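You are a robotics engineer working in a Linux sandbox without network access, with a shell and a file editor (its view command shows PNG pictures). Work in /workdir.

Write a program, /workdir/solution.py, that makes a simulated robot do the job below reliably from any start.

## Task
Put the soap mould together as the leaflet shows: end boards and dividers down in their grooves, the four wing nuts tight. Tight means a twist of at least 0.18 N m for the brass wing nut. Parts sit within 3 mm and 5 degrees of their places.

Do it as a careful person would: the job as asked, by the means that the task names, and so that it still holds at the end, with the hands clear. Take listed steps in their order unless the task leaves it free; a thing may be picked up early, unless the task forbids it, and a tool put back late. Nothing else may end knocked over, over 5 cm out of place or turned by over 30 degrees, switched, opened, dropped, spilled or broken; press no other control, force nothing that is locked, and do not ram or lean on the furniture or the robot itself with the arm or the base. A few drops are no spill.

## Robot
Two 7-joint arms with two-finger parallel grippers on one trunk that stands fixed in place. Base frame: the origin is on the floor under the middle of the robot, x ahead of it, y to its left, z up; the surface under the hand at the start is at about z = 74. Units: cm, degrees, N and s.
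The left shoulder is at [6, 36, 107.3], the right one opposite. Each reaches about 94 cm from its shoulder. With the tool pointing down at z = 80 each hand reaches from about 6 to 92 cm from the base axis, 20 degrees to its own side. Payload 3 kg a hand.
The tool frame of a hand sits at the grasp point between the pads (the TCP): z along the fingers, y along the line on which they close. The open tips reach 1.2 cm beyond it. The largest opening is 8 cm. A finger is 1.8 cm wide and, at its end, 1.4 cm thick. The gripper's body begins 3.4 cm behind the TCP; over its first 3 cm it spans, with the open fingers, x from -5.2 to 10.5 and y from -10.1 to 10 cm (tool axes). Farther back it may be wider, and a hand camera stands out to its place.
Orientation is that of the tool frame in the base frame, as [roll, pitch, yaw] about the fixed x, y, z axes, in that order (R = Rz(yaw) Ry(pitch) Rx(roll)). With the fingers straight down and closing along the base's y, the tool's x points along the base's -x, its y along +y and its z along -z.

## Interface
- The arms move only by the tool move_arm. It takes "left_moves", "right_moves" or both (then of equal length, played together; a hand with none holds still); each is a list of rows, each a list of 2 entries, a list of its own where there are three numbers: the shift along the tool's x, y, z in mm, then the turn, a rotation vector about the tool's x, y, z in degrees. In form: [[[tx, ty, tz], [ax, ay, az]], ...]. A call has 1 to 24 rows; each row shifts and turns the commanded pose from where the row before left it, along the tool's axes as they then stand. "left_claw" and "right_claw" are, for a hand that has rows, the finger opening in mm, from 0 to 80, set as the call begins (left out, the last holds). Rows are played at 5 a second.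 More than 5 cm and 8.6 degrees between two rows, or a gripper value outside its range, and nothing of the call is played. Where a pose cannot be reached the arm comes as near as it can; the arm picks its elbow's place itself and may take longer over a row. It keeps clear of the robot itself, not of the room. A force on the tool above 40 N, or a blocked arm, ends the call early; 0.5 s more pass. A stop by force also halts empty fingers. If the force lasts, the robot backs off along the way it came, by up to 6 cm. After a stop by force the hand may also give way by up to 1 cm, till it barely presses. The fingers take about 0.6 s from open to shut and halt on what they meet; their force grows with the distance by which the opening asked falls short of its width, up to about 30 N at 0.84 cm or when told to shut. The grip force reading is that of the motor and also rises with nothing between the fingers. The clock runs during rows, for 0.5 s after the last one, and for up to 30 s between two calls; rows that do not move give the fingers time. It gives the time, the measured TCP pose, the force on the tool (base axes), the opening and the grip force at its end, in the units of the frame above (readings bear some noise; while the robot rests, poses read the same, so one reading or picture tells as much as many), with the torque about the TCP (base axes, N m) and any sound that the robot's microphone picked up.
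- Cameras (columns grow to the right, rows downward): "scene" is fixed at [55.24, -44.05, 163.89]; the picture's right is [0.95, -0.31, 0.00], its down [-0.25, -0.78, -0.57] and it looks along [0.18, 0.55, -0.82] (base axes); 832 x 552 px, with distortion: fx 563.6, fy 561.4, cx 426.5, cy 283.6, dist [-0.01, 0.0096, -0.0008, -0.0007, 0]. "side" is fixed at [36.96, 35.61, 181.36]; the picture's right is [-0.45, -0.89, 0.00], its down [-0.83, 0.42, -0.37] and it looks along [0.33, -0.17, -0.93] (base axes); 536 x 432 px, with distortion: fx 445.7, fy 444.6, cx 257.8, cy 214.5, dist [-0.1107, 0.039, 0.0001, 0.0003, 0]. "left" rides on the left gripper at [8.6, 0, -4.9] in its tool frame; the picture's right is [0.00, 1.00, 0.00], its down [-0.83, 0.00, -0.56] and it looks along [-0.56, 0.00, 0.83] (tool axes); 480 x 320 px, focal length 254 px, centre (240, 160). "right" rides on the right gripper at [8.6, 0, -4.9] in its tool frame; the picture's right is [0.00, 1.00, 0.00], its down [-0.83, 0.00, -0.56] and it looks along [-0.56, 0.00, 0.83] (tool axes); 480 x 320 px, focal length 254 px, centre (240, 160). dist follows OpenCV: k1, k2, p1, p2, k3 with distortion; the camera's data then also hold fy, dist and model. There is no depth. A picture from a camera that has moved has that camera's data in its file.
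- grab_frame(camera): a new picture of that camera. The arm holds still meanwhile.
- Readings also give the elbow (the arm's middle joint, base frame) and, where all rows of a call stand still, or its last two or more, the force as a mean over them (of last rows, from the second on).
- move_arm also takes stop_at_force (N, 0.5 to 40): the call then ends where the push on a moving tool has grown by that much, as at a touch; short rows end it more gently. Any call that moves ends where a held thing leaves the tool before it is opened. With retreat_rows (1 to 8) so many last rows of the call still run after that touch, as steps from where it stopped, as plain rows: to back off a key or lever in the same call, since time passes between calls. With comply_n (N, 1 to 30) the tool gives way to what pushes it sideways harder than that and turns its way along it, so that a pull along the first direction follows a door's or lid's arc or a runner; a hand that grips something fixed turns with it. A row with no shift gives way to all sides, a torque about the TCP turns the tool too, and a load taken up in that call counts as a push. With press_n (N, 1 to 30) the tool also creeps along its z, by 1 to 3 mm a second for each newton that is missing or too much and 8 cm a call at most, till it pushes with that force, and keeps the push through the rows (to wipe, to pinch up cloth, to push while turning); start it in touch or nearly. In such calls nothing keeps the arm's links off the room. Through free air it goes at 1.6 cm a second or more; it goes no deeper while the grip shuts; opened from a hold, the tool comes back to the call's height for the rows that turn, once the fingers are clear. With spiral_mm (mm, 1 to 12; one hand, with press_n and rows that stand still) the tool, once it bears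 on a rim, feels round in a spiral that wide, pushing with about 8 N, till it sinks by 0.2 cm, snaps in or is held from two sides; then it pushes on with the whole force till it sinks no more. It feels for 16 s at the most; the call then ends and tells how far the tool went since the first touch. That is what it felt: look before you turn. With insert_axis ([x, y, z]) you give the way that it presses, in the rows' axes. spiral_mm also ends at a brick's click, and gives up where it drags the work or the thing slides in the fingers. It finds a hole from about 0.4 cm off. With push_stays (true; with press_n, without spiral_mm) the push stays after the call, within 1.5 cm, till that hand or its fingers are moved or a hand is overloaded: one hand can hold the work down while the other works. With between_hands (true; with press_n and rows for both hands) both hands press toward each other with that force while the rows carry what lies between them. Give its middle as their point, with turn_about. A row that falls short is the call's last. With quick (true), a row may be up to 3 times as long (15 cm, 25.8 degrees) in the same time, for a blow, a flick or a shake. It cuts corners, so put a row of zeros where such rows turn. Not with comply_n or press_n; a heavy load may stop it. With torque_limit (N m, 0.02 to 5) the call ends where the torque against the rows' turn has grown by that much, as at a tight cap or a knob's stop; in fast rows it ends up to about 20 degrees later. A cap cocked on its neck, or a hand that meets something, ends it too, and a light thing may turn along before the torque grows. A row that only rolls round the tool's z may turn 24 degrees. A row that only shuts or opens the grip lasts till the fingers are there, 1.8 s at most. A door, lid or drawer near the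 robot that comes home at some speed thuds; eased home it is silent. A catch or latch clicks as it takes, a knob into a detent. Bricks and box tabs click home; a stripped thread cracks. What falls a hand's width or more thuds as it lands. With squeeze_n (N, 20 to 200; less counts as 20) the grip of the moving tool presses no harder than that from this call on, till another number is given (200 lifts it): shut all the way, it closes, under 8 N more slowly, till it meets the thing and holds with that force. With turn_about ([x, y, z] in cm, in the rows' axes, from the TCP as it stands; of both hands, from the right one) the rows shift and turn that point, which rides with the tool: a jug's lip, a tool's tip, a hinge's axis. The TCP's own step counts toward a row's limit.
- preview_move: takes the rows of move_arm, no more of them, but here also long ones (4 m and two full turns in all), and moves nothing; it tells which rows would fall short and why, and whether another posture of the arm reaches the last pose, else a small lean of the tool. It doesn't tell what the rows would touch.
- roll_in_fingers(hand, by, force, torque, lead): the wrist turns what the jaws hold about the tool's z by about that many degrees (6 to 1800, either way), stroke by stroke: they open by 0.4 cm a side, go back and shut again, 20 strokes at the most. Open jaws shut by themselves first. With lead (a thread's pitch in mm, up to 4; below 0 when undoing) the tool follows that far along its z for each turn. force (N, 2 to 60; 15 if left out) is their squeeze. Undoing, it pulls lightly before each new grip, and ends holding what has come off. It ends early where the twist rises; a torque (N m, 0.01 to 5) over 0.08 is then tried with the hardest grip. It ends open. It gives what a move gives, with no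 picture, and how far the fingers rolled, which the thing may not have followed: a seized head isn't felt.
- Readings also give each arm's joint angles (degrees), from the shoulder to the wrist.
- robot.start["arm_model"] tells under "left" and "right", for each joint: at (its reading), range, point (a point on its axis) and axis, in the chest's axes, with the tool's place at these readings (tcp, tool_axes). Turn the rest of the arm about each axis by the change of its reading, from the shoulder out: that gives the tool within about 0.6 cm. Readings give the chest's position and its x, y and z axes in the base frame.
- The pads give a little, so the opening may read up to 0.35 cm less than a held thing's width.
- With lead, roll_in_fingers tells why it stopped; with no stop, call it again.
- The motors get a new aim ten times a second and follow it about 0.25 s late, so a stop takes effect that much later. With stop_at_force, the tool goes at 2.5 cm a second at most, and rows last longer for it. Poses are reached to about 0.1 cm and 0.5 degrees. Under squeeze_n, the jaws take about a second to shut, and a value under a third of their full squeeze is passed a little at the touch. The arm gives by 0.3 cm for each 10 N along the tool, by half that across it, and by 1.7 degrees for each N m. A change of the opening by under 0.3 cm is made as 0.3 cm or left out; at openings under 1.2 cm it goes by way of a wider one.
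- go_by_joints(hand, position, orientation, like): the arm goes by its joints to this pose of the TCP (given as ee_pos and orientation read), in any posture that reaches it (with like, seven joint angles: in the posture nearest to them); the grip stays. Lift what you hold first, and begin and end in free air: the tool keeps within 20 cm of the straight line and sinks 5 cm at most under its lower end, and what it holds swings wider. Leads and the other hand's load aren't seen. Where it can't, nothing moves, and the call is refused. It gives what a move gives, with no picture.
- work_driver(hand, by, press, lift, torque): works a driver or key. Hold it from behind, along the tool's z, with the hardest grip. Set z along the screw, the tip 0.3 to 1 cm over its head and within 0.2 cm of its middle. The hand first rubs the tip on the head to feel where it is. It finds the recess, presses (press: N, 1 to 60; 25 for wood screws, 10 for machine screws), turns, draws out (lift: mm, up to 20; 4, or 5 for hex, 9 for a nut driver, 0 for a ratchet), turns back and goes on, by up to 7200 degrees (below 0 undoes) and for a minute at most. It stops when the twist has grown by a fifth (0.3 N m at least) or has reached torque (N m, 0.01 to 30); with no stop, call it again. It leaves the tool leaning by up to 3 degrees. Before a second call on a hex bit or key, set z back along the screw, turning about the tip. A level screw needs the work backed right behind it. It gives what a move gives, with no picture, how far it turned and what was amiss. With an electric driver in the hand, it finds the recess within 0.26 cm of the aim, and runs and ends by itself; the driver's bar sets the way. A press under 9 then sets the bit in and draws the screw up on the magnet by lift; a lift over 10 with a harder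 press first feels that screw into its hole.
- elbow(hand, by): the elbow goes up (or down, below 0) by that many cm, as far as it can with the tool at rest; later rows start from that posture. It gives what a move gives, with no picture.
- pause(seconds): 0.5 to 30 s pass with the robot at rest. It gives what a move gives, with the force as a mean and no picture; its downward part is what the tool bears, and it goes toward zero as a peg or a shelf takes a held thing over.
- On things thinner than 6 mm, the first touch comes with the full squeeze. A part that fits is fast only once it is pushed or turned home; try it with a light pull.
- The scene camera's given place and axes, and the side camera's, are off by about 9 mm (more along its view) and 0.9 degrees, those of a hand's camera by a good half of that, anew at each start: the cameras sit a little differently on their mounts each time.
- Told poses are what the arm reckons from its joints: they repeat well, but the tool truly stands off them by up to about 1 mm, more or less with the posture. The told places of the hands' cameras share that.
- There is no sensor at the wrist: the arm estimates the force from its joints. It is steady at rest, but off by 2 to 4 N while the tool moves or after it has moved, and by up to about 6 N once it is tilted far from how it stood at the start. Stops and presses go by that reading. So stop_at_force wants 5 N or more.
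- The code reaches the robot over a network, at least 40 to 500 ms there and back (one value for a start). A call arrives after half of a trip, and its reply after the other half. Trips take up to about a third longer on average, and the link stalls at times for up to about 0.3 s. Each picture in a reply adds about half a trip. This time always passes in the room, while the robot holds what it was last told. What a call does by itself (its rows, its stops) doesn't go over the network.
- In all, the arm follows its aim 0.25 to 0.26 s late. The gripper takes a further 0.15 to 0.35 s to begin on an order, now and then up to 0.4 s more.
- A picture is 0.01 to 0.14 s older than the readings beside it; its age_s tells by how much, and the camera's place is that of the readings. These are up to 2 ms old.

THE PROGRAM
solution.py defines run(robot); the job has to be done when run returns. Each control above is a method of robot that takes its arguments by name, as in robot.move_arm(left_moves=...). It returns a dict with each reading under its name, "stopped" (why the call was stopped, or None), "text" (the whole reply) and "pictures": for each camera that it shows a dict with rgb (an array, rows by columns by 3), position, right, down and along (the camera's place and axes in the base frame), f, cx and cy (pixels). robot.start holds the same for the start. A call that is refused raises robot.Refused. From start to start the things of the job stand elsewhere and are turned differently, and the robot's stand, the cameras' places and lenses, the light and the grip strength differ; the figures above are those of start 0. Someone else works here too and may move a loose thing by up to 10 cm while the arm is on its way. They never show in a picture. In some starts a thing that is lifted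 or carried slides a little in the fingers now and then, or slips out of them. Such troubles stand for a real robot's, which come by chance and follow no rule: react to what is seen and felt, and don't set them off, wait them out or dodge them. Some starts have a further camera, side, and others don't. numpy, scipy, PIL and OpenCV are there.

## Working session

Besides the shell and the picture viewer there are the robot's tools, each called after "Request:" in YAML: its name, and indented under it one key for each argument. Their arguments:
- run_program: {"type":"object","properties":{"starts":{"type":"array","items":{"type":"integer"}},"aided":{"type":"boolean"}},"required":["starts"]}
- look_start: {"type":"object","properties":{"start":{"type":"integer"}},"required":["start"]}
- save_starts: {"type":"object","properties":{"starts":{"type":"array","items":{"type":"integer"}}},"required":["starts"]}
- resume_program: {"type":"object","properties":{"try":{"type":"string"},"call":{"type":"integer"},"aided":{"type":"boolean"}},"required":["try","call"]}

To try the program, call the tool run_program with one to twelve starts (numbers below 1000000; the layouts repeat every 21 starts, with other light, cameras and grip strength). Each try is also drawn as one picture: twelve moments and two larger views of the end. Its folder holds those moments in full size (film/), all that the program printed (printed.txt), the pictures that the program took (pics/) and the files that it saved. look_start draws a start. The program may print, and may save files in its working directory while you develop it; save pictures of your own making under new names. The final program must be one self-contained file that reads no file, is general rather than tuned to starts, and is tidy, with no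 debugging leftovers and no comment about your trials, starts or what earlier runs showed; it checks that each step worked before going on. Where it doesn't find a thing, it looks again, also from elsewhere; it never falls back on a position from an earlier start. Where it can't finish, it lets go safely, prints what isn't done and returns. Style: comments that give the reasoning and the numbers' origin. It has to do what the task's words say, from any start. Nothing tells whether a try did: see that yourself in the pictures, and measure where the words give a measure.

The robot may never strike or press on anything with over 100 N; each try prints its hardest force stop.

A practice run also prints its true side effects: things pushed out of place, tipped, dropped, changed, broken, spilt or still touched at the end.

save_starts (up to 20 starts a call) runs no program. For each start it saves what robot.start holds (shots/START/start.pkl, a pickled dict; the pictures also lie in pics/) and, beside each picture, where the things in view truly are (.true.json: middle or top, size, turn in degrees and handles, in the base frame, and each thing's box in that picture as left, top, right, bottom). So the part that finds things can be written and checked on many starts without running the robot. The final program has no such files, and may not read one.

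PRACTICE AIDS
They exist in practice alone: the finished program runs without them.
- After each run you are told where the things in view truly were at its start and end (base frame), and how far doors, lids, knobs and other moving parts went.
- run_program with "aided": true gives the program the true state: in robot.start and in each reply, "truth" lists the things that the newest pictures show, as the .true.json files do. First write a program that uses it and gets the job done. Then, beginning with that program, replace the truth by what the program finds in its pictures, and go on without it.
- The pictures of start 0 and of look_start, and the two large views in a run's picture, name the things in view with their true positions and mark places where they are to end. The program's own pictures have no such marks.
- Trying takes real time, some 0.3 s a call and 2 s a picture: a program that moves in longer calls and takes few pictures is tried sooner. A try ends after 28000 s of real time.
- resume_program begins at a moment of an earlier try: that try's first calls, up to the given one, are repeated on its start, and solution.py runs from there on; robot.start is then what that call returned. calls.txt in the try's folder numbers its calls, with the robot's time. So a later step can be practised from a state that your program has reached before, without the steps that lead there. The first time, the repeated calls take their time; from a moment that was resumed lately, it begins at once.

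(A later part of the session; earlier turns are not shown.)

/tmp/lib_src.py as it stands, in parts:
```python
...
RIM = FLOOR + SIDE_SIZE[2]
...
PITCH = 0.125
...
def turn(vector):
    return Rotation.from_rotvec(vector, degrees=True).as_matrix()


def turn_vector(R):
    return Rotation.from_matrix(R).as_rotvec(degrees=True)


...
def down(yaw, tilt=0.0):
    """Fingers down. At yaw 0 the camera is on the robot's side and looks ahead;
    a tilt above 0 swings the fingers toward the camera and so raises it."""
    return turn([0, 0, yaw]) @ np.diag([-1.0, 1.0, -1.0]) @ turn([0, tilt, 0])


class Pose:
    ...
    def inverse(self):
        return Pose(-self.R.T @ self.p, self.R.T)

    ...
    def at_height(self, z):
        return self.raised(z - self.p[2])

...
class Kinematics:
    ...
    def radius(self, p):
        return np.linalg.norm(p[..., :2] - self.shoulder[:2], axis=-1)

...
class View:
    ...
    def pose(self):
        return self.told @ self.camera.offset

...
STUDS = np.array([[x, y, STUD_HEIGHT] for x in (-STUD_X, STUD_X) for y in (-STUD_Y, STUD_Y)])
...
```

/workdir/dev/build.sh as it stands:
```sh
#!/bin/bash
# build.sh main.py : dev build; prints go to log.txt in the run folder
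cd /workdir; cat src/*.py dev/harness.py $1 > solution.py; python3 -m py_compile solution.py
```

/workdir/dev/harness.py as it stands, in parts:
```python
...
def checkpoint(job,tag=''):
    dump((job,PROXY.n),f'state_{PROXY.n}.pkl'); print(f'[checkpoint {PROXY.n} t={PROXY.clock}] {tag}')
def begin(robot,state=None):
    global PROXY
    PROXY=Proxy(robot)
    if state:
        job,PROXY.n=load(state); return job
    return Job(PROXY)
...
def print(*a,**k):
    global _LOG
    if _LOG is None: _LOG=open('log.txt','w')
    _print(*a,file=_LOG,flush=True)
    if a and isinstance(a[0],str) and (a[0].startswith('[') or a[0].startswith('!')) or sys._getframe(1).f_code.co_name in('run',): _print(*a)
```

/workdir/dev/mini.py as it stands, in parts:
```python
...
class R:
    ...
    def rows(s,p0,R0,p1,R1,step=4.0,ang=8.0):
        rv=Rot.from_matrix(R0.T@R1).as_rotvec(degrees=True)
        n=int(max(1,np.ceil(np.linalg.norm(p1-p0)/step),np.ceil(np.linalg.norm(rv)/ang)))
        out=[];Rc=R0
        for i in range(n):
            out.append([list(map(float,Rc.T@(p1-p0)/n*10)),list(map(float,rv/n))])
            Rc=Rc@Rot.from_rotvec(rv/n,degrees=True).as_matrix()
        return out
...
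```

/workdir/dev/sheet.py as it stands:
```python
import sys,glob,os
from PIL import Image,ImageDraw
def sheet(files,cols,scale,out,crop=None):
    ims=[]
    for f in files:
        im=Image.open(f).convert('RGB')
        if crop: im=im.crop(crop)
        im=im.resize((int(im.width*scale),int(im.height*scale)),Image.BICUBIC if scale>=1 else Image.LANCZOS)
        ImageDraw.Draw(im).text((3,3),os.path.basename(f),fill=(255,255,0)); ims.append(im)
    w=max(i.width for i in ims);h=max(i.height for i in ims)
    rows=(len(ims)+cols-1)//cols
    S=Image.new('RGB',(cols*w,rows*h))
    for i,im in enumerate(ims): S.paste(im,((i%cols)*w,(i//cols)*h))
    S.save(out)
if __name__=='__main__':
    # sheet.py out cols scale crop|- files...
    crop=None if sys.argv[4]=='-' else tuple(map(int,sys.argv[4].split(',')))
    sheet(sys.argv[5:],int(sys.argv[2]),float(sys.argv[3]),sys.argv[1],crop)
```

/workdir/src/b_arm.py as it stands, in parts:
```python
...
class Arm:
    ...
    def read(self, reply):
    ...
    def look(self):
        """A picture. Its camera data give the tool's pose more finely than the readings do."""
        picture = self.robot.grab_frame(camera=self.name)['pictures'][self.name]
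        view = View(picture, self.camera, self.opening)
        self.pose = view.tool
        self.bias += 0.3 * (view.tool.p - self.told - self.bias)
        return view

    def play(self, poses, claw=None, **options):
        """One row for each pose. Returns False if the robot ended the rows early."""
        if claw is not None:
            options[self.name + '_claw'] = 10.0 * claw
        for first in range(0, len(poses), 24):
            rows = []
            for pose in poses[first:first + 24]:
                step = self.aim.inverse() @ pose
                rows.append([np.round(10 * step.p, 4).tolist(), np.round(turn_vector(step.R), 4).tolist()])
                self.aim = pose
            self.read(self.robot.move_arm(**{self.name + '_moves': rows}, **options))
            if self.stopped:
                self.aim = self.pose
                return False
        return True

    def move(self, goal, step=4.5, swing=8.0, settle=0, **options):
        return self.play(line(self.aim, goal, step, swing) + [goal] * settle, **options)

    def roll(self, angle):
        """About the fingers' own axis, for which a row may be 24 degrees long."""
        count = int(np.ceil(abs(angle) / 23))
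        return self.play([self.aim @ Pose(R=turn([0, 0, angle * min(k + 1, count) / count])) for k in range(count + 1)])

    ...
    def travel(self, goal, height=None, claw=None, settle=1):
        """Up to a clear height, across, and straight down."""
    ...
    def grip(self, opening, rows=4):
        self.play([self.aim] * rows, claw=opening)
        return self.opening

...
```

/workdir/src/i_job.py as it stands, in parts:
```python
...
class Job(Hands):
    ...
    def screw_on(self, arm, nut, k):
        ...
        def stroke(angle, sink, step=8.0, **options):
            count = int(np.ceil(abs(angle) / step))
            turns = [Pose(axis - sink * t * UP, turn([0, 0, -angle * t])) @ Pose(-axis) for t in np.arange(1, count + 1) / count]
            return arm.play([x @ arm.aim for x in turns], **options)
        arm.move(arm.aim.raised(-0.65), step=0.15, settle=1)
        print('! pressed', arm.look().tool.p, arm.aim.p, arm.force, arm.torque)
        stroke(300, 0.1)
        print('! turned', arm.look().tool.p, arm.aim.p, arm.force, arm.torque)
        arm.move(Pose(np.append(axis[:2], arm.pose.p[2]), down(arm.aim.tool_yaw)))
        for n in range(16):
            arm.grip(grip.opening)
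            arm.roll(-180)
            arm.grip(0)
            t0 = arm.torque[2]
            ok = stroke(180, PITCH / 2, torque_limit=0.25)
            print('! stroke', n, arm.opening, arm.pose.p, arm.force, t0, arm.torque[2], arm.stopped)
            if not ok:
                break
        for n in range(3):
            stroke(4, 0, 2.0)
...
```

Request:
resume_program:
  try: "runs/016_start20"
  call: 113

```text
start 20: the program ran to its end; ended at 316 s after 56 calls; force stops 0; side effects: none; picture: runs/024_start20/film.png
truly, at the start (base frame, cm): mould base middle [73.9, -5.5, 77.8], turned 6.0 degrees; mould side middle [75.5, 34.1, 76.6], turned 0.0 degrees; mould side middle [71.2, 51.2, 76.6], turned -104.0 degrees; end board middle [70.3, -24.2, 77.4], turned -92.0 degrees; mould divider middle [70.1, -28.2, 78.3], turned -92.0 degrees; mould divider middle [70.0, -32.2, 78.3], turned -92.0 degrees; mould divider middle [69.9, -36.2, 78.3], turned -92.0 degrees; mould divider middle [69.8, -40.2, 78.3], turned -92.0 degrees; end board middle [69.7, -44.2, 77.4], turned -92.0 degrees; brass wing nut middle [84.0, 16.8, 74.6], turned 160.0 degrees; brass wing nut middle [88.0, 25.4, 74.6], turned -31.0 degrees; brass wing nut middle [88.0, 8.2, 74.6], turned -41.0 degrees; brass wing nut middle [79.8, 28.3, 74.6], turned 35.0 degrees; slotted block middle [70.0, -34.2, 75.2], turned -92.0 degrees
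truly, at the end (base frame, cm): mould base middle [67.9, -1.1, 77.8], turned -64.0 degrees; mould side middle [63.6, -3.2, 78.4], turned -64.0 degrees; mould side middle [72.1, 0.9, 78.4], turned 116.0 degrees; end board middle [70.3, -24.2, 77.4], turned -92.0 degrees; mould divider middle [70.1, -28.2, 78.3], turned -92.0 degrees; mould divider middle [70.0, -32.2, 78.3], turned -92.0 degrees; mould divider middle [69.9, -36.2, 78.3], turned -92.0 degrees; mould divider middle [69.8, -40.2, 78.3], turned -92.0 degrees; end board middle [69.7, -44.2, 77.4], turned -92.0 degrees; brass wing nut middle [84.0, 16.8, 74.6], turned 160.0 degrees; brass wing nut middle [88.0, 25.4, 74.6], turned -31.0 degrees; brass wing nut middle [88.0, 8.2, 74.6], turned -41.0 degrees; brass wing nut middle [58.1, 8.4, 82.5], turned -130.0 degrees; slotted block middle [70.0, -34.2, 75.2], turned -92.0 degrees
shift True
stand True
[checkpoint 139 t=253.8] 
! pressed [58.06  8.42 83.46] [58.02  8.45 83.29] [-3.5 -0.3  7.8] [ 0.32 -0.07  0.  ]
! turned [58.14  8.43 83.33] [58.08  8.46 83.19] [-2.9  0.2  2.6] [-0.01 -0.23 -0.07]
! stroke 0 3.72 [58.03  8.5  83.28] [-0.7 -0.7 -0.5] -0.23 -0.02 stopped in row 23 (left hand): the torque grew by the amount asked; the commanded pose is now the measured one
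! more 148.24438432960298 148.2 3.72 [ 0.4 -0.4 -0.7] -0.04
! more 144.20285691724055 144.2 3.72 [-0.1 -0.9 -0.5] -0.01
! more 140.47355663296818 140.20000000000002 3.72 [ 0.7 -0.6 -0.7] 0.01
! open [ 0.6 -1.  -0.7] 0.02
[checkpoint 169 t=315.2]
```

```bash
cd /workdir && cut -c1-175 runs/024_start20/log.txt | grep -v '^!' | head -60; python3 dev/sheet.py /tmp/s.png 3 0.55 - $(ls runs/024_start20/fit_*.jpg | head -9)
```

```text
114 t203.8 l travel<take n12 p[80.18 28.17 81.35] e[ 0.1  -0.02  0.04] F[-1.2  0.2 -0.8] Tz-0.2 o4.79
    fit wing nut  share 0.97 [79.28 29.22 75.03] r[  25.13  -81.27 -125.14] d[-0.02 -0.05 -0.  ] [ 0. -0. -1.]
116 t205.5 l move<take n1 p[80.09 28.12 79.45] e[ 0.06 -0.    0.15] F[-1.1 -0.6 -0.3] Tz-0.13 o4.79
117 t208.2 l move<lower n9 p[80.09 28.14 75.33] e[0.06 0.02 0.03] F[-0.7 -1.5  0. ] Tz-0.03 o4.79
118 t210.7 l grip<take n6 p[80.09 28.14 75.35] e[0.06 0.02 0.05] F[-0.6 -1.5  0.2] Tz-0.04 o3.72
121 t218.8 l travel<put_down n29 p[76.07 18.4  77.3 ] e[ 0.07  0.02 -0.03] F[-0.7 -2.3 -0.6] Tz-0.13 o3.72
    fit wing nut held share 1.00 [1.35 0.01 0.31] r[-51.13 -51.19  78.89] d[0.01 0.01 0.01] [ 0.12 -0.   -0.11]
123 t221.3 l move<lower n5 p[76.06 18.38 75.35] e[ 0.05 -0.01  0.01] F[-1.4 -1.6  1.2] Tz-0.25 o3.72
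125 t224.0 l grip<release n4 p[76.08 18.37 75.35] e[ 0.07 -0.02  0.01] F[-0.8 -1.3  0.4] Tz-0.25 o4.83
126 t225.7 l move<release n4 p[76.05 18.41 82.35] e[0.04 0.02 0.01] F[-0.2 -1.6 -1.5] Tz-0.19 o4.83
shift True
128 t233.7 l travel<take n30 p[76.11 18.35 81.59] e[ 0.02 -0.01  0.01] F[ 0.  -1.1  1.8] Tz-0.01 o4.83
    fit wing nut  share 0.94 [76.11 16.95 75.05] r[66.1  -0.3   0.26] d[ 0.02 -0.11  0.03] [ 0.   -0.    0.06]
130 t235.3 l move<take n1 p[76.2  18.19 79.56] e[ 0.1  -0.05 -0.05] F[ 0.4 -1.1  2.2] Tz-0.17 o4.83
131 t238.1 l move<lower n9 p[76.18 18.24 75.62] e[ 0.08 -0.    0.01] F[-0.3 -1.2  1.9] Tz0.01 o4.83
132 t240.6 l grip<take n6 p[76.19 18.25 75.65] e[0.09 0.01 0.04] F[-0.2 -1.2  1.8] Tz0.01 o3.72
134 t246.8 l travel<put_down n24 p[57.33 -8.47 77.78] e[ 0.16  0.01 -0.02] F[-0.4  0.3 -0.5] Tz-0.08 o3.72
    fit wing nut held share 1.00 [-0.83  0.02  1.17] r[-73.36  73.58 -66.53] d[0.01 0.02 0.01] [ 0.06  0.   -0.12]
136 t249.5 l move<lower n6 p[57.34 -8.47 75.83] e[ 0.19 -0.01  0.03] F[-0.3  0.2  2.6] Tz0.1 o3.72
138 t252.1 l grip<release n4 p[57.28 -8.48 75.73] e[ 0.12 -0.01 -0.06] F[-0.2  0.1  0.2] Tz0.11 o4.83
139 t253.8 l move<release n4 p[57.31 -8.55 82.8 ] e[ 0.15 -0.08  0.01] F[-0.6 -0.3 -1.3] Tz0.05 o4.83
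stand True
[checkpoint 139 t=253.8] 
140 t257.3 l travel<take n13 p[57.82 -8.35 81.69] e[ 0.11 -0.06 -0.11] F[-1.2 -1.3 -0.1] Tz0.0 o4.83
    fit wing nut  share 1.00 [57.36 -8.51 74.01] r[  0.     0.   121.28] d[-0.35 -0.23  0.01] [0.   0.   1.01]
142 t259.0 l move<take n1 p[57.49 -8.6  79.88] e[ 0.13 -0.08  0.07] F[-1.  -0.5  0.1] Tz-0.14 o4.83
143 t261.7 l move<lower n9 p[57.57 -8.57 75.85] e[ 0.21 -0.05  0.04] F[-1.7 -1.5  3.7] Tz0.04 o4.83
144 t264.2 l grip<take n6 p[57.55 -8.61 75.84] e[ 0.19 -0.09  0.03] F[-0.5 -1.4  3.7] Tz0.02 o3.72
147 t273.7 l travel<screw_on n36 p[58.14  8.29 84.37] e[ 0.06 -0.06 -0.11] F[-0.6 -1.5  0.4] Tz-0.05 o3.72
    fit wing nut held share 1.00 [-0.13  0.03  1.8 ] r[-0.41 -0.31 90.  ] d[0.01 0.03 0.02] [-0.07  0.01  0.  ]
    fit base+2  share 0.86 [67.8  -1.02 74.04] r[  0.     0.   115.55] d[-0.09 -0.02  0.04] [ 0.    0.   -0.16]
    line_up [0.08 0.11 0.54]
149 t275.6 l move<line_up n2 p[58.07  8.36 83.87] e[ 0.06 -0.09 -0.07] F[-0.1 -2.2  0.9] Tz-0.09 o3.72
    fit wing nut held share 1.00 [-0.13  0.03  1.8 ] r[-0.42 -0.31 90.  ] d[0.01 0.03 0.02] [-0.07  0.01 -0.  ]
    fit base+2  share 0.83 [67.8  -1.01 74.07] r[  0.     0.   115.52] d[-0.    0.01  0.02] [ 0.    0.   -0.03]
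    line_up [0.05 0.01 0.02]
151 t278.4 l move<screw_on n6 p[58.06  8.37 83.46] e[ 0.04 -0.08  0.17] F[-3.5 -0.3  7.8] Tz0.0 o3.72
154 t288.4 l stroke<screw_on n38 p[58.15  8.44 83.32] e[ 0.07 -0.02  0.13] F[-2.9  0.2  2.6] Tz-0.07 o3.72
156 t290.0 l move<screw_on n1 p[58.15  8.44 83.32] e[ 0.11 -0.08 -0.01] F[-0.1 -3.  -0.3] Tz-0.08 o3.72
157 t291.9 l grip<screw_on n4 p[58.13  8.51 83.34] e[ 0.09 -0.01  0.01] F[-1.5 -0.8  0.5] Tz-0.08 o4.83
158 t294.7 l roll<screw_on n9 p[58.1   8.46 83.36] e[ 0.06 -0.06  0.03] F[-0.7 -1.2 -0.3] Tz-0.21 o4.83
159 t296.8 l grip<screw_on n4 p[58.09  8.45 83.36] e[ 0.05 -0.07  0.03] F[-0.6 -1.2 -0.1] Tz-0.23 o3.72
160 t305.9 l stroke<screw_on n23 p[58.03  8.5  83.28] e[-0.01 -0.02  0.01] F[-0.7 -0.7 -0.5] Tz-0.02 o3.72 STOP stopped in row 23 (left hand): the torque grew by the amount as
161 t307.2 l stroke<screw_on n2 p[58.03  8.51 83.28] e[0.   0.01 0.  ] F[ 0.4 -0.4 -0.7] Tz-0.04 o3.72
163 t309.1 l stroke<screw_on n2 p[58.04  8.51 83.28] e[ 0.02  0.01 -0.  ] F[-0.1 -0.9 -0.5] Tz-0.01 o3.72
165 t310.9 l stroke<screw_on n2 p[58.03  8.52 83.27] e[ 0.01  0.01 -0.01] F[ 0.7 -0.6 -0.7] Tz0.01 o3.72
167 t313.6 l grip<screw_on n4 p[58.03  8.52 83.27] e[ 0.    0.01 -0.01] F[ 0.6 -1.  -0.7] Tz0.02 o4.83
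168 t315.2 l move<screw_on n4 p[57.95  8.52 90.22] e[-0.08  0.01 -0.06] F[ 0.   0.2 -1.6] Tz-0.11 o4.83
    fit wing nut  share 0.93 [58.02  8.52 81.37] r[ 0.    0.   49.95] d[-0.02  0.01  0.3 ] [ 0.    0.   -0.25]
[checkpoint 169 t=315.2] 
```

View /tmp/s.png

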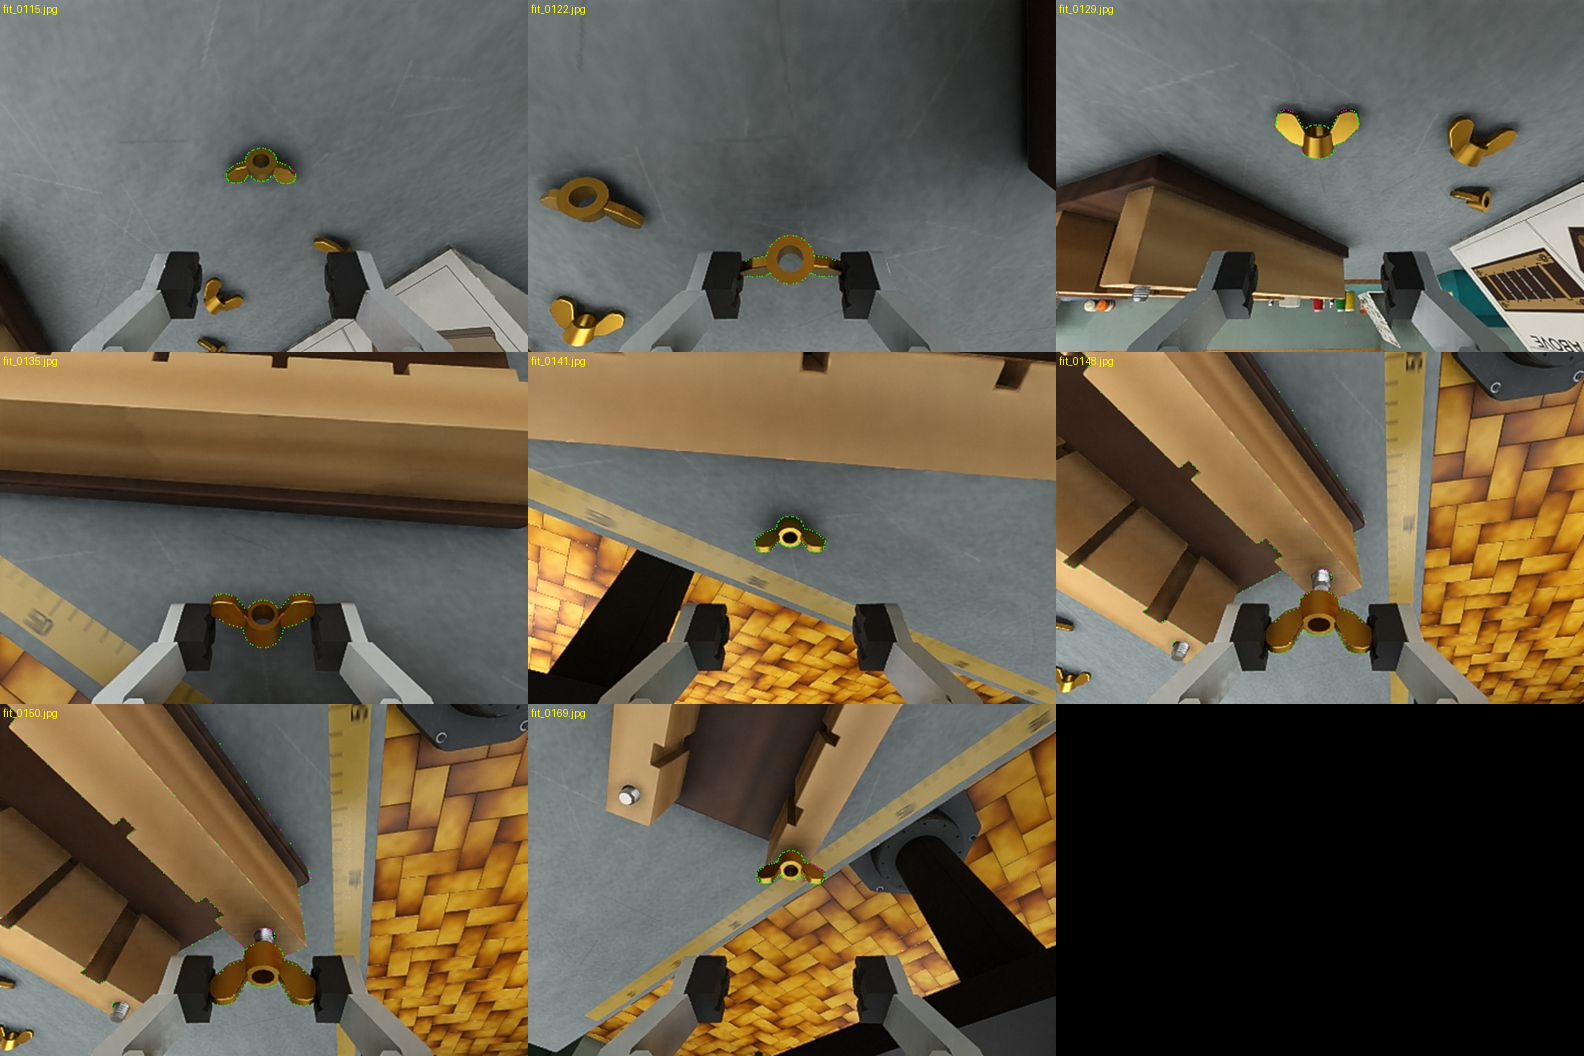

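```bash
cd /workdir && python3 - <<'EOF'
s=open('/workdir/src/i_job.py').read()
a=s.index("        for n in range(16):"); b=s.index("        arm.grip(grip.opening)\n        print('! open'")
s=s[:a]+'''        done=False
        for n in range(14):
            arm.grip(grip.opening)
            arm.roll(-180)
            arm.grip(0)
            t0 = arm.torque[2]
            if n<8:
                ok = stroke(180, PITCH / 2, torque_limit=0.5)
                print('! stroke', n, arm.opening, arm.look().tool.p, arm.force, t0, arm.torque[2], arm.stopped)
                continue
            out=[]
            for m in range(30):
                stroke(6,PITCH/60,3.0); out.append(arm.torque[2])
                if arm.torque[2]>0.3:
                    print('! at',arm.aim.tool_yaw,arm.torque[2],arm.opening,arm.force)
                if arm.torque[2]>0.75: done=True;break
            print('!',n,np.array(out))
            if done or max(out)>0.3: break
'''+s[b:]
open('/workdir/src/i_job.py','w').write(s)
EOF
cat > dev/x3.py <<'EOF'
def run(robot):
    job=begin(robot,'/workdir/runs/024_start20/state_139.pkl')
    b=job.bench
    try:
        k=int(np.argmin(job.left.kinematics.radius(b.base.pose(STUDS))))
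        nut=min(b.nuts,key=lambda n:n.pose.p[0])
        job.screw_on(job.left,nut,k); checkpoint(job)
    except Exception: print(traceback.format_exc()[-500:])
EOF
dev/build.sh dev/x3.py
```

```text
(no output)
```

Request:
resume_program:
  try: "runs/024_start20"
  call: 139

```text
start 20: the program ran to its end; ended at 496 s after 126 calls; force stops 0; side effects: none; picture: runs/025_start20/film.png
truly, at the start (base frame, cm): mould base middle [73.9, -5.5, 77.8], turned 6.0 degrees; mould side middle [75.5, 34.1, 76.6], turned 0.0 degrees; mould side middle [71.2, 51.2, 76.6], turned -104.0 degrees; end board middle [70.3, -24.2, 77.4], turned -92.0 degrees; mould divider middle [70.1, -28.2, 78.3], turned -92.0 degrees; mould divider middle [70.0, -32.2, 78.3], turned -92.0 degrees; mould divider middle [69.9, -36.2, 78.3], turned -92.0 degrees; mould divider middle [69.8, -40.2, 78.3], turned -92.0 degrees; end board middle [69.7, -44.2, 77.4], turned -92.0 degrees; brass wing nut middle [84.0, 16.8, 74.6], turned 160.0 degrees; brass wing nut middle [88.0, 25.4, 74.6], turned -31.0 degrees; brass wing nut middle [88.0, 8.2, 74.6], turned -41.0 degrees; brass wing nut middle [79.8, 28.3, 74.6], turned 35.0 degrees; slotted block middle [70.0, -34.2, 75.2], turned -92.0 degrees
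truly, at the end (base frame, cm): mould base middle [66.6, -0.4, 77.8], turned -65.0 degrees; mould side middle [62.4, -2.5, 78.4], turned -65.0 degrees; mould side middle [70.9, 1.5, 78.4], turned 115.0 degrees; end board middle [70.3, -24.2, 77.4], turned -92.0 degrees; mould divider middle [70.1, -28.2, 78.3], turned -92.0 degrees; mould divider middle [70.0, -32.2, 78.3], turned -92.0 degrees; mould divider middle [69.9, -36.2, 78.3], turned -92.0 degrees; mould divider middle [69.8, -40.2, 78.3], turned -92.0 degrees; end board middle [69.7, -44.2, 77.4], turned -92.0 degrees; brass wing nut middle [84.0, 16.8, 74.6], turned 160.0 degrees; brass wing nut middle [88.0, 25.4, 74.6], turned -31.0 degrees; brass wing nut middle [88.0, 8.2, 74.6], turned -41.0 degrees; brass wing nut middle [57.0, 9.2, 82.0], turned -112.0 degrees; slotted block middle [70.0, -34.2, 75.2], turned -92.0 degrees
! pressed [58.05  8.39 83.42] [58.02  8.47 83.21] [-3.5  0.2  7.6] [ 0.25 -0.11 -0.07]
! turned [58.18  8.4  83.29] [58.05  8.46 83.11] [0.2 0.6 2.2] [-0.03 -0.24 -0.06]
! stroke 0 3.72 [57.95  8.5  83.26] [-2.5  1.2  0. ] -0.22 -0.14 None
! stroke 1 3.72 [58.    8.5  83.25] [-2.9 -0.1 -0.6] -0.09 0.0 None
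! stroke 2 3.72 [58.02  8.51 83.26] [-3.9  0.4  0.6] -0.07 -0.08 None
! stroke 3 3.72 [58.02  8.53 83.22] [-3.6  0.8  0.4] -0.04 -0.07 None
! stroke 4 3.76 [58.01  8.51 83.25] [-1.8  1.5 -0.5] 0.01 -0.14 None
! stroke 5 3.76 [58.    8.47 83.23] [-2.5  0.6 -1.4] -0.13 -0.05 None
! stroke 6 3.72 [57.97  8.47 83.28] [-5.1  1.2  1.3] -0.1 0.05 None
! stroke 7 3.72 [58.04  8.45 83.24] [-0.8 -0.9 -2.8] -0.12 0.02 None
! 8 [-0.07 -0.12 -0.15 -0.16 -0.08 -0.09 -0.12 -0.06 -0.07 -0.08 -0.06 -0.11 -0.07 -0.05 -0.1  -0.11  0.05  0.01 -0.03  0.03 -0.01  0.06 -0.01  0.14  0.08  0.15  0.   -0.08 -0.26 -0.33]
! at -141.29965093344074 0.31 0.65 [ 3.2 -3.   1.1]
! at -147.29965093344074 0.44 0.65 [ 3.1 -1.6 -0.5]
! at -153.29965093344077 0.51 0.68 [ 1.6 -1.7 -0.9]
! at -159.29965093344074 0.56 0.68 [ 2.6 -1.4  0. ]
! 9 [-0.11 -0.08 -0.06 -0.05 -0.06 -0.02 -0.04  0.05  0.13  0.2   0.23  0.22  0.27  0.25  0.24  0.21  0.31  0.44  0.51  0.56 -0.2  -0.14 -0.12 -0.11 -0.1  -0.14 -0.08 -0.04  0.03  0.03]
! open [0.9 0.  0.3] -0.08
Traceback (most recent call last):
  File "solution.py", line 1488, in run
    job.screw_on(job.left,nut,k); checkpoint(job)
    ~~~~~~~~~~~~^^^^^^^^^^^^^^^^
  File "solution.py", line 1409, in screw_on
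    self.relook(arm, [nut], (0.1, 0.1, 0.3, 0, 0, 10))
    ~~~~~~~~~~~^^^^^^^^^^^^^^^^^^^^^^^^^^^^^^^^^^^^^^^
  File "solution.py", line 1118, in relook
    raise Failed(f'the {things[0].shape.name} is not where it was')
<run_path>.Failed: the wing nut is not where it was
```

```bash
cd /workdir && cut -c1-150 runs/025_start20/log.txt | grep -v '^!' | sed -n '13,34p;52,58p;72,92p'
```

```text
    line_up [0.03 0.02 0.04]
151 t278.4 l move<screw_on n6 p[58.03  8.37 83.41] e[ 0.01 -0.1   0.19] F[-3.5  0.2  7.6] Tz-0.07 o3.72
154 t288.4 l stroke<screw_on n38 p[58.18  8.45 83.3 ] e[ 0.13 -0.01  0.19] F[0.2 0.6 2.2] Tz-0.06 o3.72
156 t290.0 l move<screw_on n1 p[58.15  8.41 83.29] e[ 0.1  -0.08 -0.  ] F[0.6 0.9 0.5] Tz-0.08 o3.72
157 t291.9 l grip<screw_on n4 p[58.06  8.33 83.29] e[ 0.01 -0.16 -0.  ] F[-0.8 -0.2 -0.3] Tz-0.06 o4.83
158 t294.6 l roll<screw_on n9 p[58.07  8.42 83.3 ] e[ 0.02 -0.07  0.01] F[-0.8 -1.4 -0.2] Tz-0.21 o4.83
159 t296.7 l grip<screw_on n4 p[58.08  8.43 83.31] e[ 0.03 -0.06  0.02] F[-0.5 -1.  -0.4] Tz-0.22 o3.72
160 t303.0 l stroke<screw_on n23 p[57.99  8.5  83.27] e[-0.06  0.01  0.04] F[-2.5  1.2  0. ] Tz-0.14 o3.72
162 t305.7 l grip<screw_on n4 p[58.02  8.4  83.28] e[-0.03 -0.09  0.05] F[-1.2  0.   0.5] Tz-0.14 o4.83
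163 t308.4 l roll<screw_on n9 p[58.05  8.42 83.31] e[ 0.   -0.07  0.08] F[-0.4 -0.8 -1. ] Tz-0.09 o4.83
164 t310.5 l grip<screw_on n4 p[58.06  8.43 83.33] e[ 0.01 -0.06  0.1 ] F[-0.4 -1.  -1. ] Tz-0.09 o3.72
165 t316.0 l stroke<screw_on n23 p[57.98  8.54 83.26] e[-0.07  0.05  0.09] F[-2.9 -0.1 -0.6] Tz0.0 o3.72
167 t319.0 l grip<screw_on n4 p[57.98  8.53 83.25] e[-0.06  0.04  0.08] F[ 1.2 -1.7 -0.8] Tz0.01 o4.83
168 t321.7 l roll<screw_on n9 p[58.02  8.38 83.35] e[-0.02 -0.11  0.18] F[-0.3 -1.1 -0.7] Tz-0.09 o4.83
169 t323.8 l grip<screw_on n4 p[58.03  8.41 83.34] e[-0.01 -0.08  0.17] F[-0.5 -1.4 -0.6] Tz-0.07 o3.72
170 t329.3 l stroke<screw_on n23 p[57.98  8.48 83.26] e[-0.06 -0.01  0.15] F[-3.9  0.4  0.6] Tz-0.08 o3.72
172 t332.4 l grip<screw_on n4 p[57.99  8.5  83.26] e[-0.05  0.01  0.15] F[-0.1 -1.3  0.5] Tz-0.11 o4.83
173 t335.1 l roll<screw_on n9 p[58.07  8.41 83.29] e[ 0.03 -0.08  0.18] F[ 0.5 -1.4 -1.4] Tz-0.06 o4.83
174 t337.2 l grip<screw_on n4 p[58.08  8.43 83.29] e[ 0.04 -0.06  0.18] F[ 0.6 -1.2 -1.2] Tz-0.04 o3.72
175 t342.7 l stroke<screw_on n23 p[58.01  8.53 83.23] e[-0.03  0.04  0.19] F[-3.6  0.8  0.4] Tz-0.07 o3.72
177 t345.4 l grip<screw_on n4 p[58.13  8.4  83.27] e[ 0.08 -0.09  0.22] F[-0.8 -0.4 -0.6] Tz-0.05 o4.83
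178 t348.0 l roll<screw_on n9 p[58.08  8.39 83.35] e[ 0.03 -0.1   0.3 ] F[-0.9 -1.1 -0.8] Tz-0.03 o4.83
200 t406.3 l stroke<screw_on n2 p[58.07  8.43 83.36] e[ 0.02 -0.06  0.57] F[-0.4 -0.8 -1.3] Tz-0.07 o3.72
201 t407.6 l stroke<screw_on n2 p[58.06  8.42 83.36] e[ 0.01 -0.07  0.57] F[-0.5 -1.1  0.2] Tz-0.12 o3.72
202 t408.9 l stroke<screw_on n2 p[58.06  8.42 83.36] e[ 0.01 -0.07  0.57] F[-1.2 -0.5 -0.5] Tz-0.15 o3.72
203 t410.2 l stroke<screw_on n2 p[58.06  8.42 83.36] e[ 0.01 -0.07  0.57] F[-1.  -0.8  0.5] Tz-0.16 o3.72
204 t411.5 l stroke<screw_on n2 p[58.05  8.42 83.36] e[ 0.   -0.07  0.58] F[-1.8 -0.7 -0.2] Tz-0.08 o3.72
205 t412.8 l stroke<screw_on n2 p[58.05  8.42 83.36] e[ 0.   -0.07  0.58] F[-0.8 -0.9 -0.6] Tz-0.09 o3.72
206 t414.1 l stroke<screw_on n2 p[58.04  8.42 83.35] e[-0.01 -0.07  0.57] F[-0.3 -1.3 -0.7] Tz-0.12 o3.72
220 t432.4 l stroke<screw_on n2 p[58.02  8.45 83.33] e[-0.03 -0.04  0.58] F[-4.2  0.6  2.8] Tz-0.01 o3.72
221 t433.7 l stroke<screw_on n2 p[58.03  8.47 83.33] e[-0.02 -0.02  0.58] F[-2.4 -0.2  1.1] Tz0.06 o3.72
222 t435.1 l stroke<screw_on n2 p[58.04  8.47 83.34] e[-0.01 -0.02  0.59] F[-2.6  2.2  0. ] Tz-0.01 o3.72
223 t436.4 l stroke<screw_on n2 p[58.07  8.47 83.33] e[ 0.02 -0.02  0.59] F[-2.2  2.1  1.1] Tz0.14 o3.72
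224 t437.7 l stroke<screw_on n2 p[58.06  8.47 83.32] e[ 0.01 -0.02  0.58] F[-2.1  0.3  0.1] Tz0.08 o3.72
225 t439.1 l stroke<screw_on n2 p[58.08  8.47 83.32] e[ 0.03 -0.02  0.58] F[-0.9  0.  -0.1] Tz0.15 o3.72
226 t440.4 l stroke<screw_on n2 p[58.09  8.47 83.34] e[ 0.04 -0.02  0.6 ] F[-0.3 -1.7  0.5] Tz0.0 o3.69
227 t441.7 l stroke<screw_on n2 p[58.08  8.47 83.35] e[ 0.03 -0.02  0.61] F[-1.  -1.9  0.2] Tz-0.08 o3.65
228 t443.0 l stroke<screw_on n2 p[58.07  8.47 83.37] e[ 0.02 -0.02  0.64] F[-0.1 -1.6 -0.1] Tz-0.26 o3.53
229 t444.8 l stroke<screw_on n2 p[58.06  8.47 83.37] e[ 0.01 -0.02  0.64] F[-0.9 -0.3  0.4] Tz-0.33 o3.34
230 t446.9 l grip<screw_on n4 p[58.07  8.47 83.38] e[ 0.02 -0.02  0.65] F[-0.8 -0.5  0. ] Tz-0.1 o4.75
231 t449.6 l roll<screw_on n9 p[58.06  8.47 83.34] e[ 0.01 -0.02  0.61] F[-0.3 -1.2 -0.6] Tz0.02 o4.75
232 t451.2 l grip<screw_on n4 p[58.05  8.48 83.37] e[ 0.   -0.01  0.64] F[-0.1 -0.4 -0.6] Tz-0.03 o0.3 STOP stopped in row 1 (left hand): the held thi
233 t452.5 l stroke<screw_on n2 p[58.01  8.44 83.37] e[-0.04 -0.04  0.  ] F[-0.7 -1.8 -0.7] Tz-0.11 o0.3
234 t453.9 l stroke<screw_on n2 p[57.98  8.4  83.36] e[-0.07 -0.08 -0.01] F[-3.7 -2.3 -0.3] Tz-0.08 o0.3
235 t455.1 l stroke<screw_on n2 p[57.94  8.37 83.36] e[-0.11 -0.11 -0.  ] F[-1.8 -3.4  0.5] Tz-0.06 o0.3
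236 t456.4 l stroke<screw_on n2 p[57.98  8.43 83.36] e[-0.06 -0.05 -0.  ] F[-2.2 -4.1  0.4] Tz-0.05 o0.3
237 t457.7 l stroke<screw_on n2 p[57.93  8.41 83.36] e[-0.11 -0.07  0.  ] F[-3.6 -2.2  1. ] Tz-0.06 o0.3
238 t459.0 l stroke<screw_on n2 p[57.93  8.43 83.35] e[-0.11 -0.05 -0.01] F[-4.  -1.2  0.9] Tz-0.02 o0.3
239 t460.3 l stroke<screw_on n2 p[57.99  8.48 83.35] e[-0.05 -0.   -0.01] F[-5.8 -1.   1.5] Tz-0.04 o0.3
240 t461.6 l stroke<screw_on n2 p[57.97  8.48 83.35] e[-0.07 -0.   -0.  ] F[-4.4 -1.5  1.3] Tz0.05 o0.3
```

```bash
cd /workdir && cat > dev/x3.py <<'EOF'
def run(robot):
    job=begin(robot,'/workdir/runs/016_start20/state_113.pkl')
    arm=job.left; arm.travel(Pose([60,25,100],down(0)))
    a=arm.look().tool; sg=1
    for sh,rot in [((0,0,.03),(0,0,0)),((0,0,.07),(0,0,0)),((0,0,.14),(0,0,0)),((0,0,.03),(0,0,4)),((0,0,.07),(0,0,4)),((0,0,.14),(0,0,4)),((0,0,.26),(0,0,4)),((0,0,.54),(0,0,4)),((0,.04,1),(0,0,0)),((0,0,0),(0,.04,0)),((0,0,0),(0,.14,0)),((0,0,0),(0,.04,2))]:
        for sg in(1,-1):
            for _ in range(2 if not rot[2] else 1): PROXY.move_arm(left_moves=[[[sg*x for x in sh],[sg*x for x in rot]]]*24)
            b=arm.look().tool; d=a.inverse()@b; a=b; n=48 if not rot[2] else 24
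            if sg>0: print(sh,rot,'per row mm',np.round(d.p*10/n,3).tolist(),'deg',np.round(turn_vector(d.R)/n,3).tolist())
EOF
dev/build.sh dev/x3.py
```

```text
(no output)
```

Request:
resume_program:
  try: "runs/016_start20"
  call: 113

```text
start 20: the program ran to its end; ended at 423 s after 62 calls; force stops 0; side effects: none; picture: runs/026_start20/film.png
truly, at the start (base frame, cm): mould base middle [73.9, -5.5, 77.8], turned 6.0 degrees; mould side middle [75.5, 34.1, 76.6], turned 0.0 degrees; mould side middle [71.2, 51.2, 76.6], turned -104.0 degrees; end board middle [70.3, -24.2, 77.4], turned -92.0 degrees; mould divider middle [70.1, -28.2, 78.3], turned -92.0 degrees; mould divider middle [70.0, -32.2, 78.3], turned -92.0 degrees; mould divider middle [69.9, -36.2, 78.3], turned -92.0 degrees; mould divider middle [69.8, -40.2, 78.3], turned -92.0 degrees; end board middle [69.7, -44.2, 77.4], turned -92.0 degrees; brass wing nut middle [84.0, 16.8, 74.6], turned 160.0 degrees; brass wing nut middle [88.0, 25.4, 74.6], turned -31.0 degrees; brass wing nut middle [88.0, 8.2, 74.6], turned -41.0 degrees; brass wing nut middle [79.8, 28.3, 74.6], turned 35.0 degrees; slotted block middle [70.0, -34.2, 75.2], turned -92.0 degrees
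truly, at the end (base frame, cm): mould base middle [67.9, -1.1, 77.8], turned -64.0 degrees; mould side middle [63.6, -3.2, 78.4], turned -64.0 degrees; mould side middle [72.1, 0.9, 78.4], turned 116.0 degrees; end board middle [70.3, -24.2, 77.4], turned -92.0 degrees; mould divider middle [70.1, -28.2, 78.3], turned -92.0 degrees; mould divider middle [70.0, -32.2, 78.3], turned -92.0 degrees; mould divider middle [69.9, -36.2, 78.3], turned -92.0 degrees; mould divider middle [69.8, -40.2, 78.3], turned -92.0 degrees; end board middle [69.7, -44.2, 77.4], turned -92.0 degrees; brass wing nut middle [84.0, 16.8, 74.6], turned 160.0 degrees; brass wing nut middle [88.0, 25.4, 74.6], turned -31.0 degrees; brass wing nut middle [88.0, 8.2, 74.6], turned -41.0 degrees; brass wing nut middle [79.8, 28.3, 74.6], turned 35.0 degrees; slotted block middle [70.0, -34.2, 75.2], turned -92.0 degrees
(0, 0, 0.03) (0, 0, 0) per row mm [-0.0, -0.001, 0.002] deg [-0.0, -0.0, 0.0]
(0, 0, 0.07) (0, 0, 0) per row mm [0.004, -0.004, 0.107] deg [0.0, 0.0, -0.0]
(0, 0, 0.14) (0, 0, 0) per row mm [0.0, -0.0, 0.104] deg [-0.0, 0.0, -0.0]
(0, 0, 0.03) (0, 0, 4) per row mm [-0.003, -0.009, 0.01] deg [-0.003, -0.009, 4.003]
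(0, 0, 0.07) (0, 0, 4) per row mm [-0.008, 0.013, 0.079] deg [0.01, 0.002, 3.991]
(0, 0, 0.14) (0, 0, 4) per row mm [0.009, 0.008, 0.098] deg [0.009, 0.009, 4.0]
(0, 0, 0.26) (0, 0, 4) per row mm [0.012, -0.018, 0.265] deg [0.004, 0.007, 4.009]
(0, 0, 0.54) (0, 0, 4) per row mm [-0.001, -0.01, 0.492] deg [0.014, 0.008, 3.994]
(0, 0.04, 1) (0, 0, 0) per row mm [0.003, 0.002, 1.014] deg [0.0, -0.0, 0.001]
(0, 0, 0) (0, 0.04, 0) per row mm [-0.009, -0.004, 0.004] deg [-0.002, 0.042, -0.0]
(0, 0, 0) (0, 0.14, 0) per row mm [-0.004, -0.003, 0.004] deg [-0.008, 0.138, -0.002]
(0, 0, 0) (0, 0.04, 2) per row mm [0.011, -0.018, 0.022] deg [-0.009, 0.033, 1.992]
```

```bash
cd /workdir && python3 - <<'EOF'
def sub(p,a,b,n=1):
    s=open(p).read(); assert a in s,(p,a); open(p,'w').write(s.replace(a,b,n))
sub('/workdir/src/b_arm.py',"""                rows.append([np.round(10 * step.p, 4).tolist(), np.round(turn_vector(step.R), 4).tolist()])
                self.aim = pose
""","""                # The robot takes shifts in tenths of a mm; what is rounded off goes into the next row.
                shift, angles = np.round(10 * step.p, 1), np.round(turn_vector(step.R), 2)
                rows.append([shift.tolist(), angles.tolist()])
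                self.aim = self.aim @ Pose(shift / 10, turn(angles))
""")
sub('/workdir/src/i_job.py',"""                if arm.torque[2]>0.3:
                    print('! at',arm.aim.tool_yaw,arm.torque[2],arm.opening,arm.force)
                if arm.torque[2]>0.75: done=True;break
            print('!',n,np.array(out))
            if done or max(out)>0.3: break""","""                if abs(arm.torque[2])>0.22 or arm.opening<3.68:
                    print('! at',m,round(arm.aim.tool_yaw,1),round(arm.look().tool.tool_yaw,1),arm.torque[2],arm.opening,arm.force)
                if abs(arm.torque[2])>0.8 or arm.opening<3.4: done=True;break
            print('!',n,np.array(out))
            if done: break""")
sub('/workdir/src/i_job.py',"print('! stroke', n, arm.opening, arm.look().tool.p, arm.force, t0, arm.torque[2], arm.stopped)","print('! stroke', n, arm.opening, arm.look().tool.p, t0, arm.torque[2], arm.stopped)")
EOF
cat > dev/x3.py <<'EOF'
def run(robot):
    job=begin(robot,'/workdir/runs/024_start20/state_139.pkl')
    b=job.bench; job.left.aim=job.left.look().tool
    try:
        k=int(np.argmin(job.left.kinematics.radius(b.base.pose(STUDS))))
        nut=min(b.nuts,key=lambda n:n.pose.p[0])
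        job.screw_on(job.left,nut,k); checkpoint(job)
    except Exception: print(traceback.format_exc()[-500:])
EOF
dev/build.sh dev/x3.py
```

```text
(no output)
```

Request:
resume_program:
  try: "runs/024_start20"
  call: 139

```text
start 20: the program ran to its end; ended at 452 s after 99 calls; force stops 0; side effects: none; picture: runs/027_start20/film.png
truly, at the start (base frame, cm): mould base middle [73.9, -5.5, 77.8], turned 6.0 degrees; mould side middle [75.5, 34.1, 76.6], turned 0.0 degrees; mould side middle [71.2, 51.2, 76.6], turned -104.0 degrees; end board middle [70.3, -24.2, 77.4], turned -92.0 degrees; mould divider middle [70.1, -28.2, 78.3], turned -92.0 degrees; mould divider middle [70.0, -32.2, 78.3], turned -92.0 degrees; mould divider middle [69.9, -36.2, 78.3], turned -92.0 degrees; mould divider middle [69.8, -40.2, 78.3], turned -92.0 degrees; end board middle [69.7, -44.2, 77.4], turned -92.0 degrees; brass wing nut middle [84.0, 16.8, 74.6], turned 160.0 degrees; brass wing nut middle [88.0, 25.4, 74.6], turned -31.0 degrees; brass wing nut middle [88.0, 8.2, 74.6], turned -41.0 degrees; brass wing nut middle [79.8, 28.3, 74.6], turned 35.0 degrees; slotted block middle [70.0, -34.2, 75.2], turned -92.0 degrees
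truly, at the end (base frame, cm): mould base middle [67.9, -1.2, 77.8], turned -64.0 degrees; mould side middle [63.6, -3.3, 78.4], turned -64.0 degrees; mould side middle [72.1, 0.9, 78.4], turned 116.0 degrees; end board middle [70.3, -24.2, 77.4], turned -92.0 degrees; mould divider middle [70.1, -28.2, 78.3], turned -92.0 degrees; mould divider middle [70.0, -32.2, 78.3], turned -92.0 degrees; mould divider middle [69.9, -36.2, 78.3], turned -92.0 degrees; mould divider middle [69.8, -40.2, 78.3], turned -92.0 degrees; end board middle [69.7, -44.2, 77.4], turned -92.0 degrees; brass wing nut middle [84.0, 16.8, 74.6], turned 160.0 degrees; brass wing nut middle [88.0, 25.4, 74.6], turned -31.0 degrees; brass wing nut middle [88.0, 8.2, 74.6], turned -41.0 degrees; brass wing nut middle [58.0, 8.2, 82.0], turned -90.0 degrees; slotted block middle [70.0, -34.2, 75.2], turned -92.0 degrees
! pressed [58.01  8.53 83.55] [58.11  8.54 83.32] [-2.5  0.2  6. ] [ 0.19 -0.08 -0.07]
! turned [58.04  8.56 83.43] [58.03  8.58 83.23] [ 0.3 -2.2  5.2] [ 0.15 -0.04 -0.08]
! stroke 0 3.72 [57.96  8.5  83.33] -0.07 -0.17 None
! stroke 1 3.72 [57.97  8.54 83.3 ] -0.05 0.02 None
! stroke 2 3.72 [57.91  8.51 83.23] -0.04 -0.1 None
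! stroke 3 3.72 [57.95  8.56 83.17] -0.05 -0.03 None
! stroke 4 3.72 [57.96  8.51 83.08] 0.0 -0.17 None
! stroke 5 3.72 [57.98  8.55 83.03] -0.15 0.01 None
! stroke 6 3.72 [57.96  8.56 82.98] -0.16 -0.05 None
! stroke 7 3.72 [57.96  8.53 82.88] -0.15 0.06 None
! at 23 177.5 177.7 0.23 3.72 [-3.1  1.4 -3.3]
! at 25 165.5 165.6 0.28 3.72 [-1.   0.2 -3.8]
! at 27 153.5 153.2 -0.1 3.65 [-0.6 -1.5 -1.2]
! at 28 147.5 147.2 -0.26 3.53 [-1.  -0.7 -0.6]
! at 29 141.5 141.1 -0.32 3.34 [-1.1  0.7 -0.9]
! 8 [-0.06 -0.07 -0.13 -0.16 -0.18 -0.1  -0.11 -0.07 -0.03 -0.07 -0.11 -0.14 -0.09 -0.08 -0.14 -0.06 -0.04 -0.08 -0.01  0.03 -0.01  0.09  0.09  0.23  0.22  0.28 -0.05 -0.1  -0.26 -0.32]
! open [-0.2 -1.3 -0.7] -0.05
Traceback (most recent call last):
  File "solution.py", line 1490, in run
    job.screw_on(job.left,nut,k); checkpoint(job)
    ~~~~~~~~~~~~^^^^^^^^^^^^^^^^
  File "solution.py", line 1411, in screw_on
    self.relook(arm, [nut], (0.1, 0.1, 0.3, 0, 0, 10))
    ~~~~~~~~~~~^^^^^^^^^^^^^^^^^^^^^^^^^^^^^^^^^^^^^^^
  File "solution.py", line 1120, in relook
    raise Failed(f'the {things[0].shape.name} is not where it was')
<run_path>.Failed: the wing nut is not where it was
```

```bash
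cd /workdir && python3 - <<'EOF'
s=open('/workdir/src/i_job.py').read()
a=s.index("        done=False"); b=s.index("        arm.grip(grip.opening)\n        print('! open'")
s=s[:a]+'''        done=False
        arm.grip(grip.opening)
        arm.roll(-90)
        arm.move(arm.aim.at_height(RIM+1.5))
        for n in range(14):
            arm.grip(grip.opening)
            arm.roll(-180)
            arm.grip(0)
            t0 = arm.torque[2]
            if n<8:
                ok = stroke(180, 0, torque_limit=0.5)
                print('! stroke', n, arm.opening, arm.look().tool.p, arm.force, t0, arm.torque[2], arm.stopped)
                continue
            out=[]
            for m in range(45):
                stroke(6,0,3.0); out.append(arm.torque[2])
                if abs(arm.torque[2])>0.2:
                    v=arm.look(); cv2.imwrite(f'tight_{m:02d}.jpg',v.rgb[...,::-1])
                    print('! at',m,round(arm.aim.tool_yaw,1),round(v.tool.tool_yaw,1),arm.torque[2],arm.opening,arm.force)
                if abs(arm.torque[2])>0.95 or arm.opening>2.4: done=True;break
                if m==29 and max(out)<.2: break
            print('!',n,np.array(out))
            if done or max(out)>.2: break
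'''+s[b:]
open('/workdir/src/i_job.py','w').write(s)
EOF
dev/build.sh dev/x3.py
```

```text
(no output)
```

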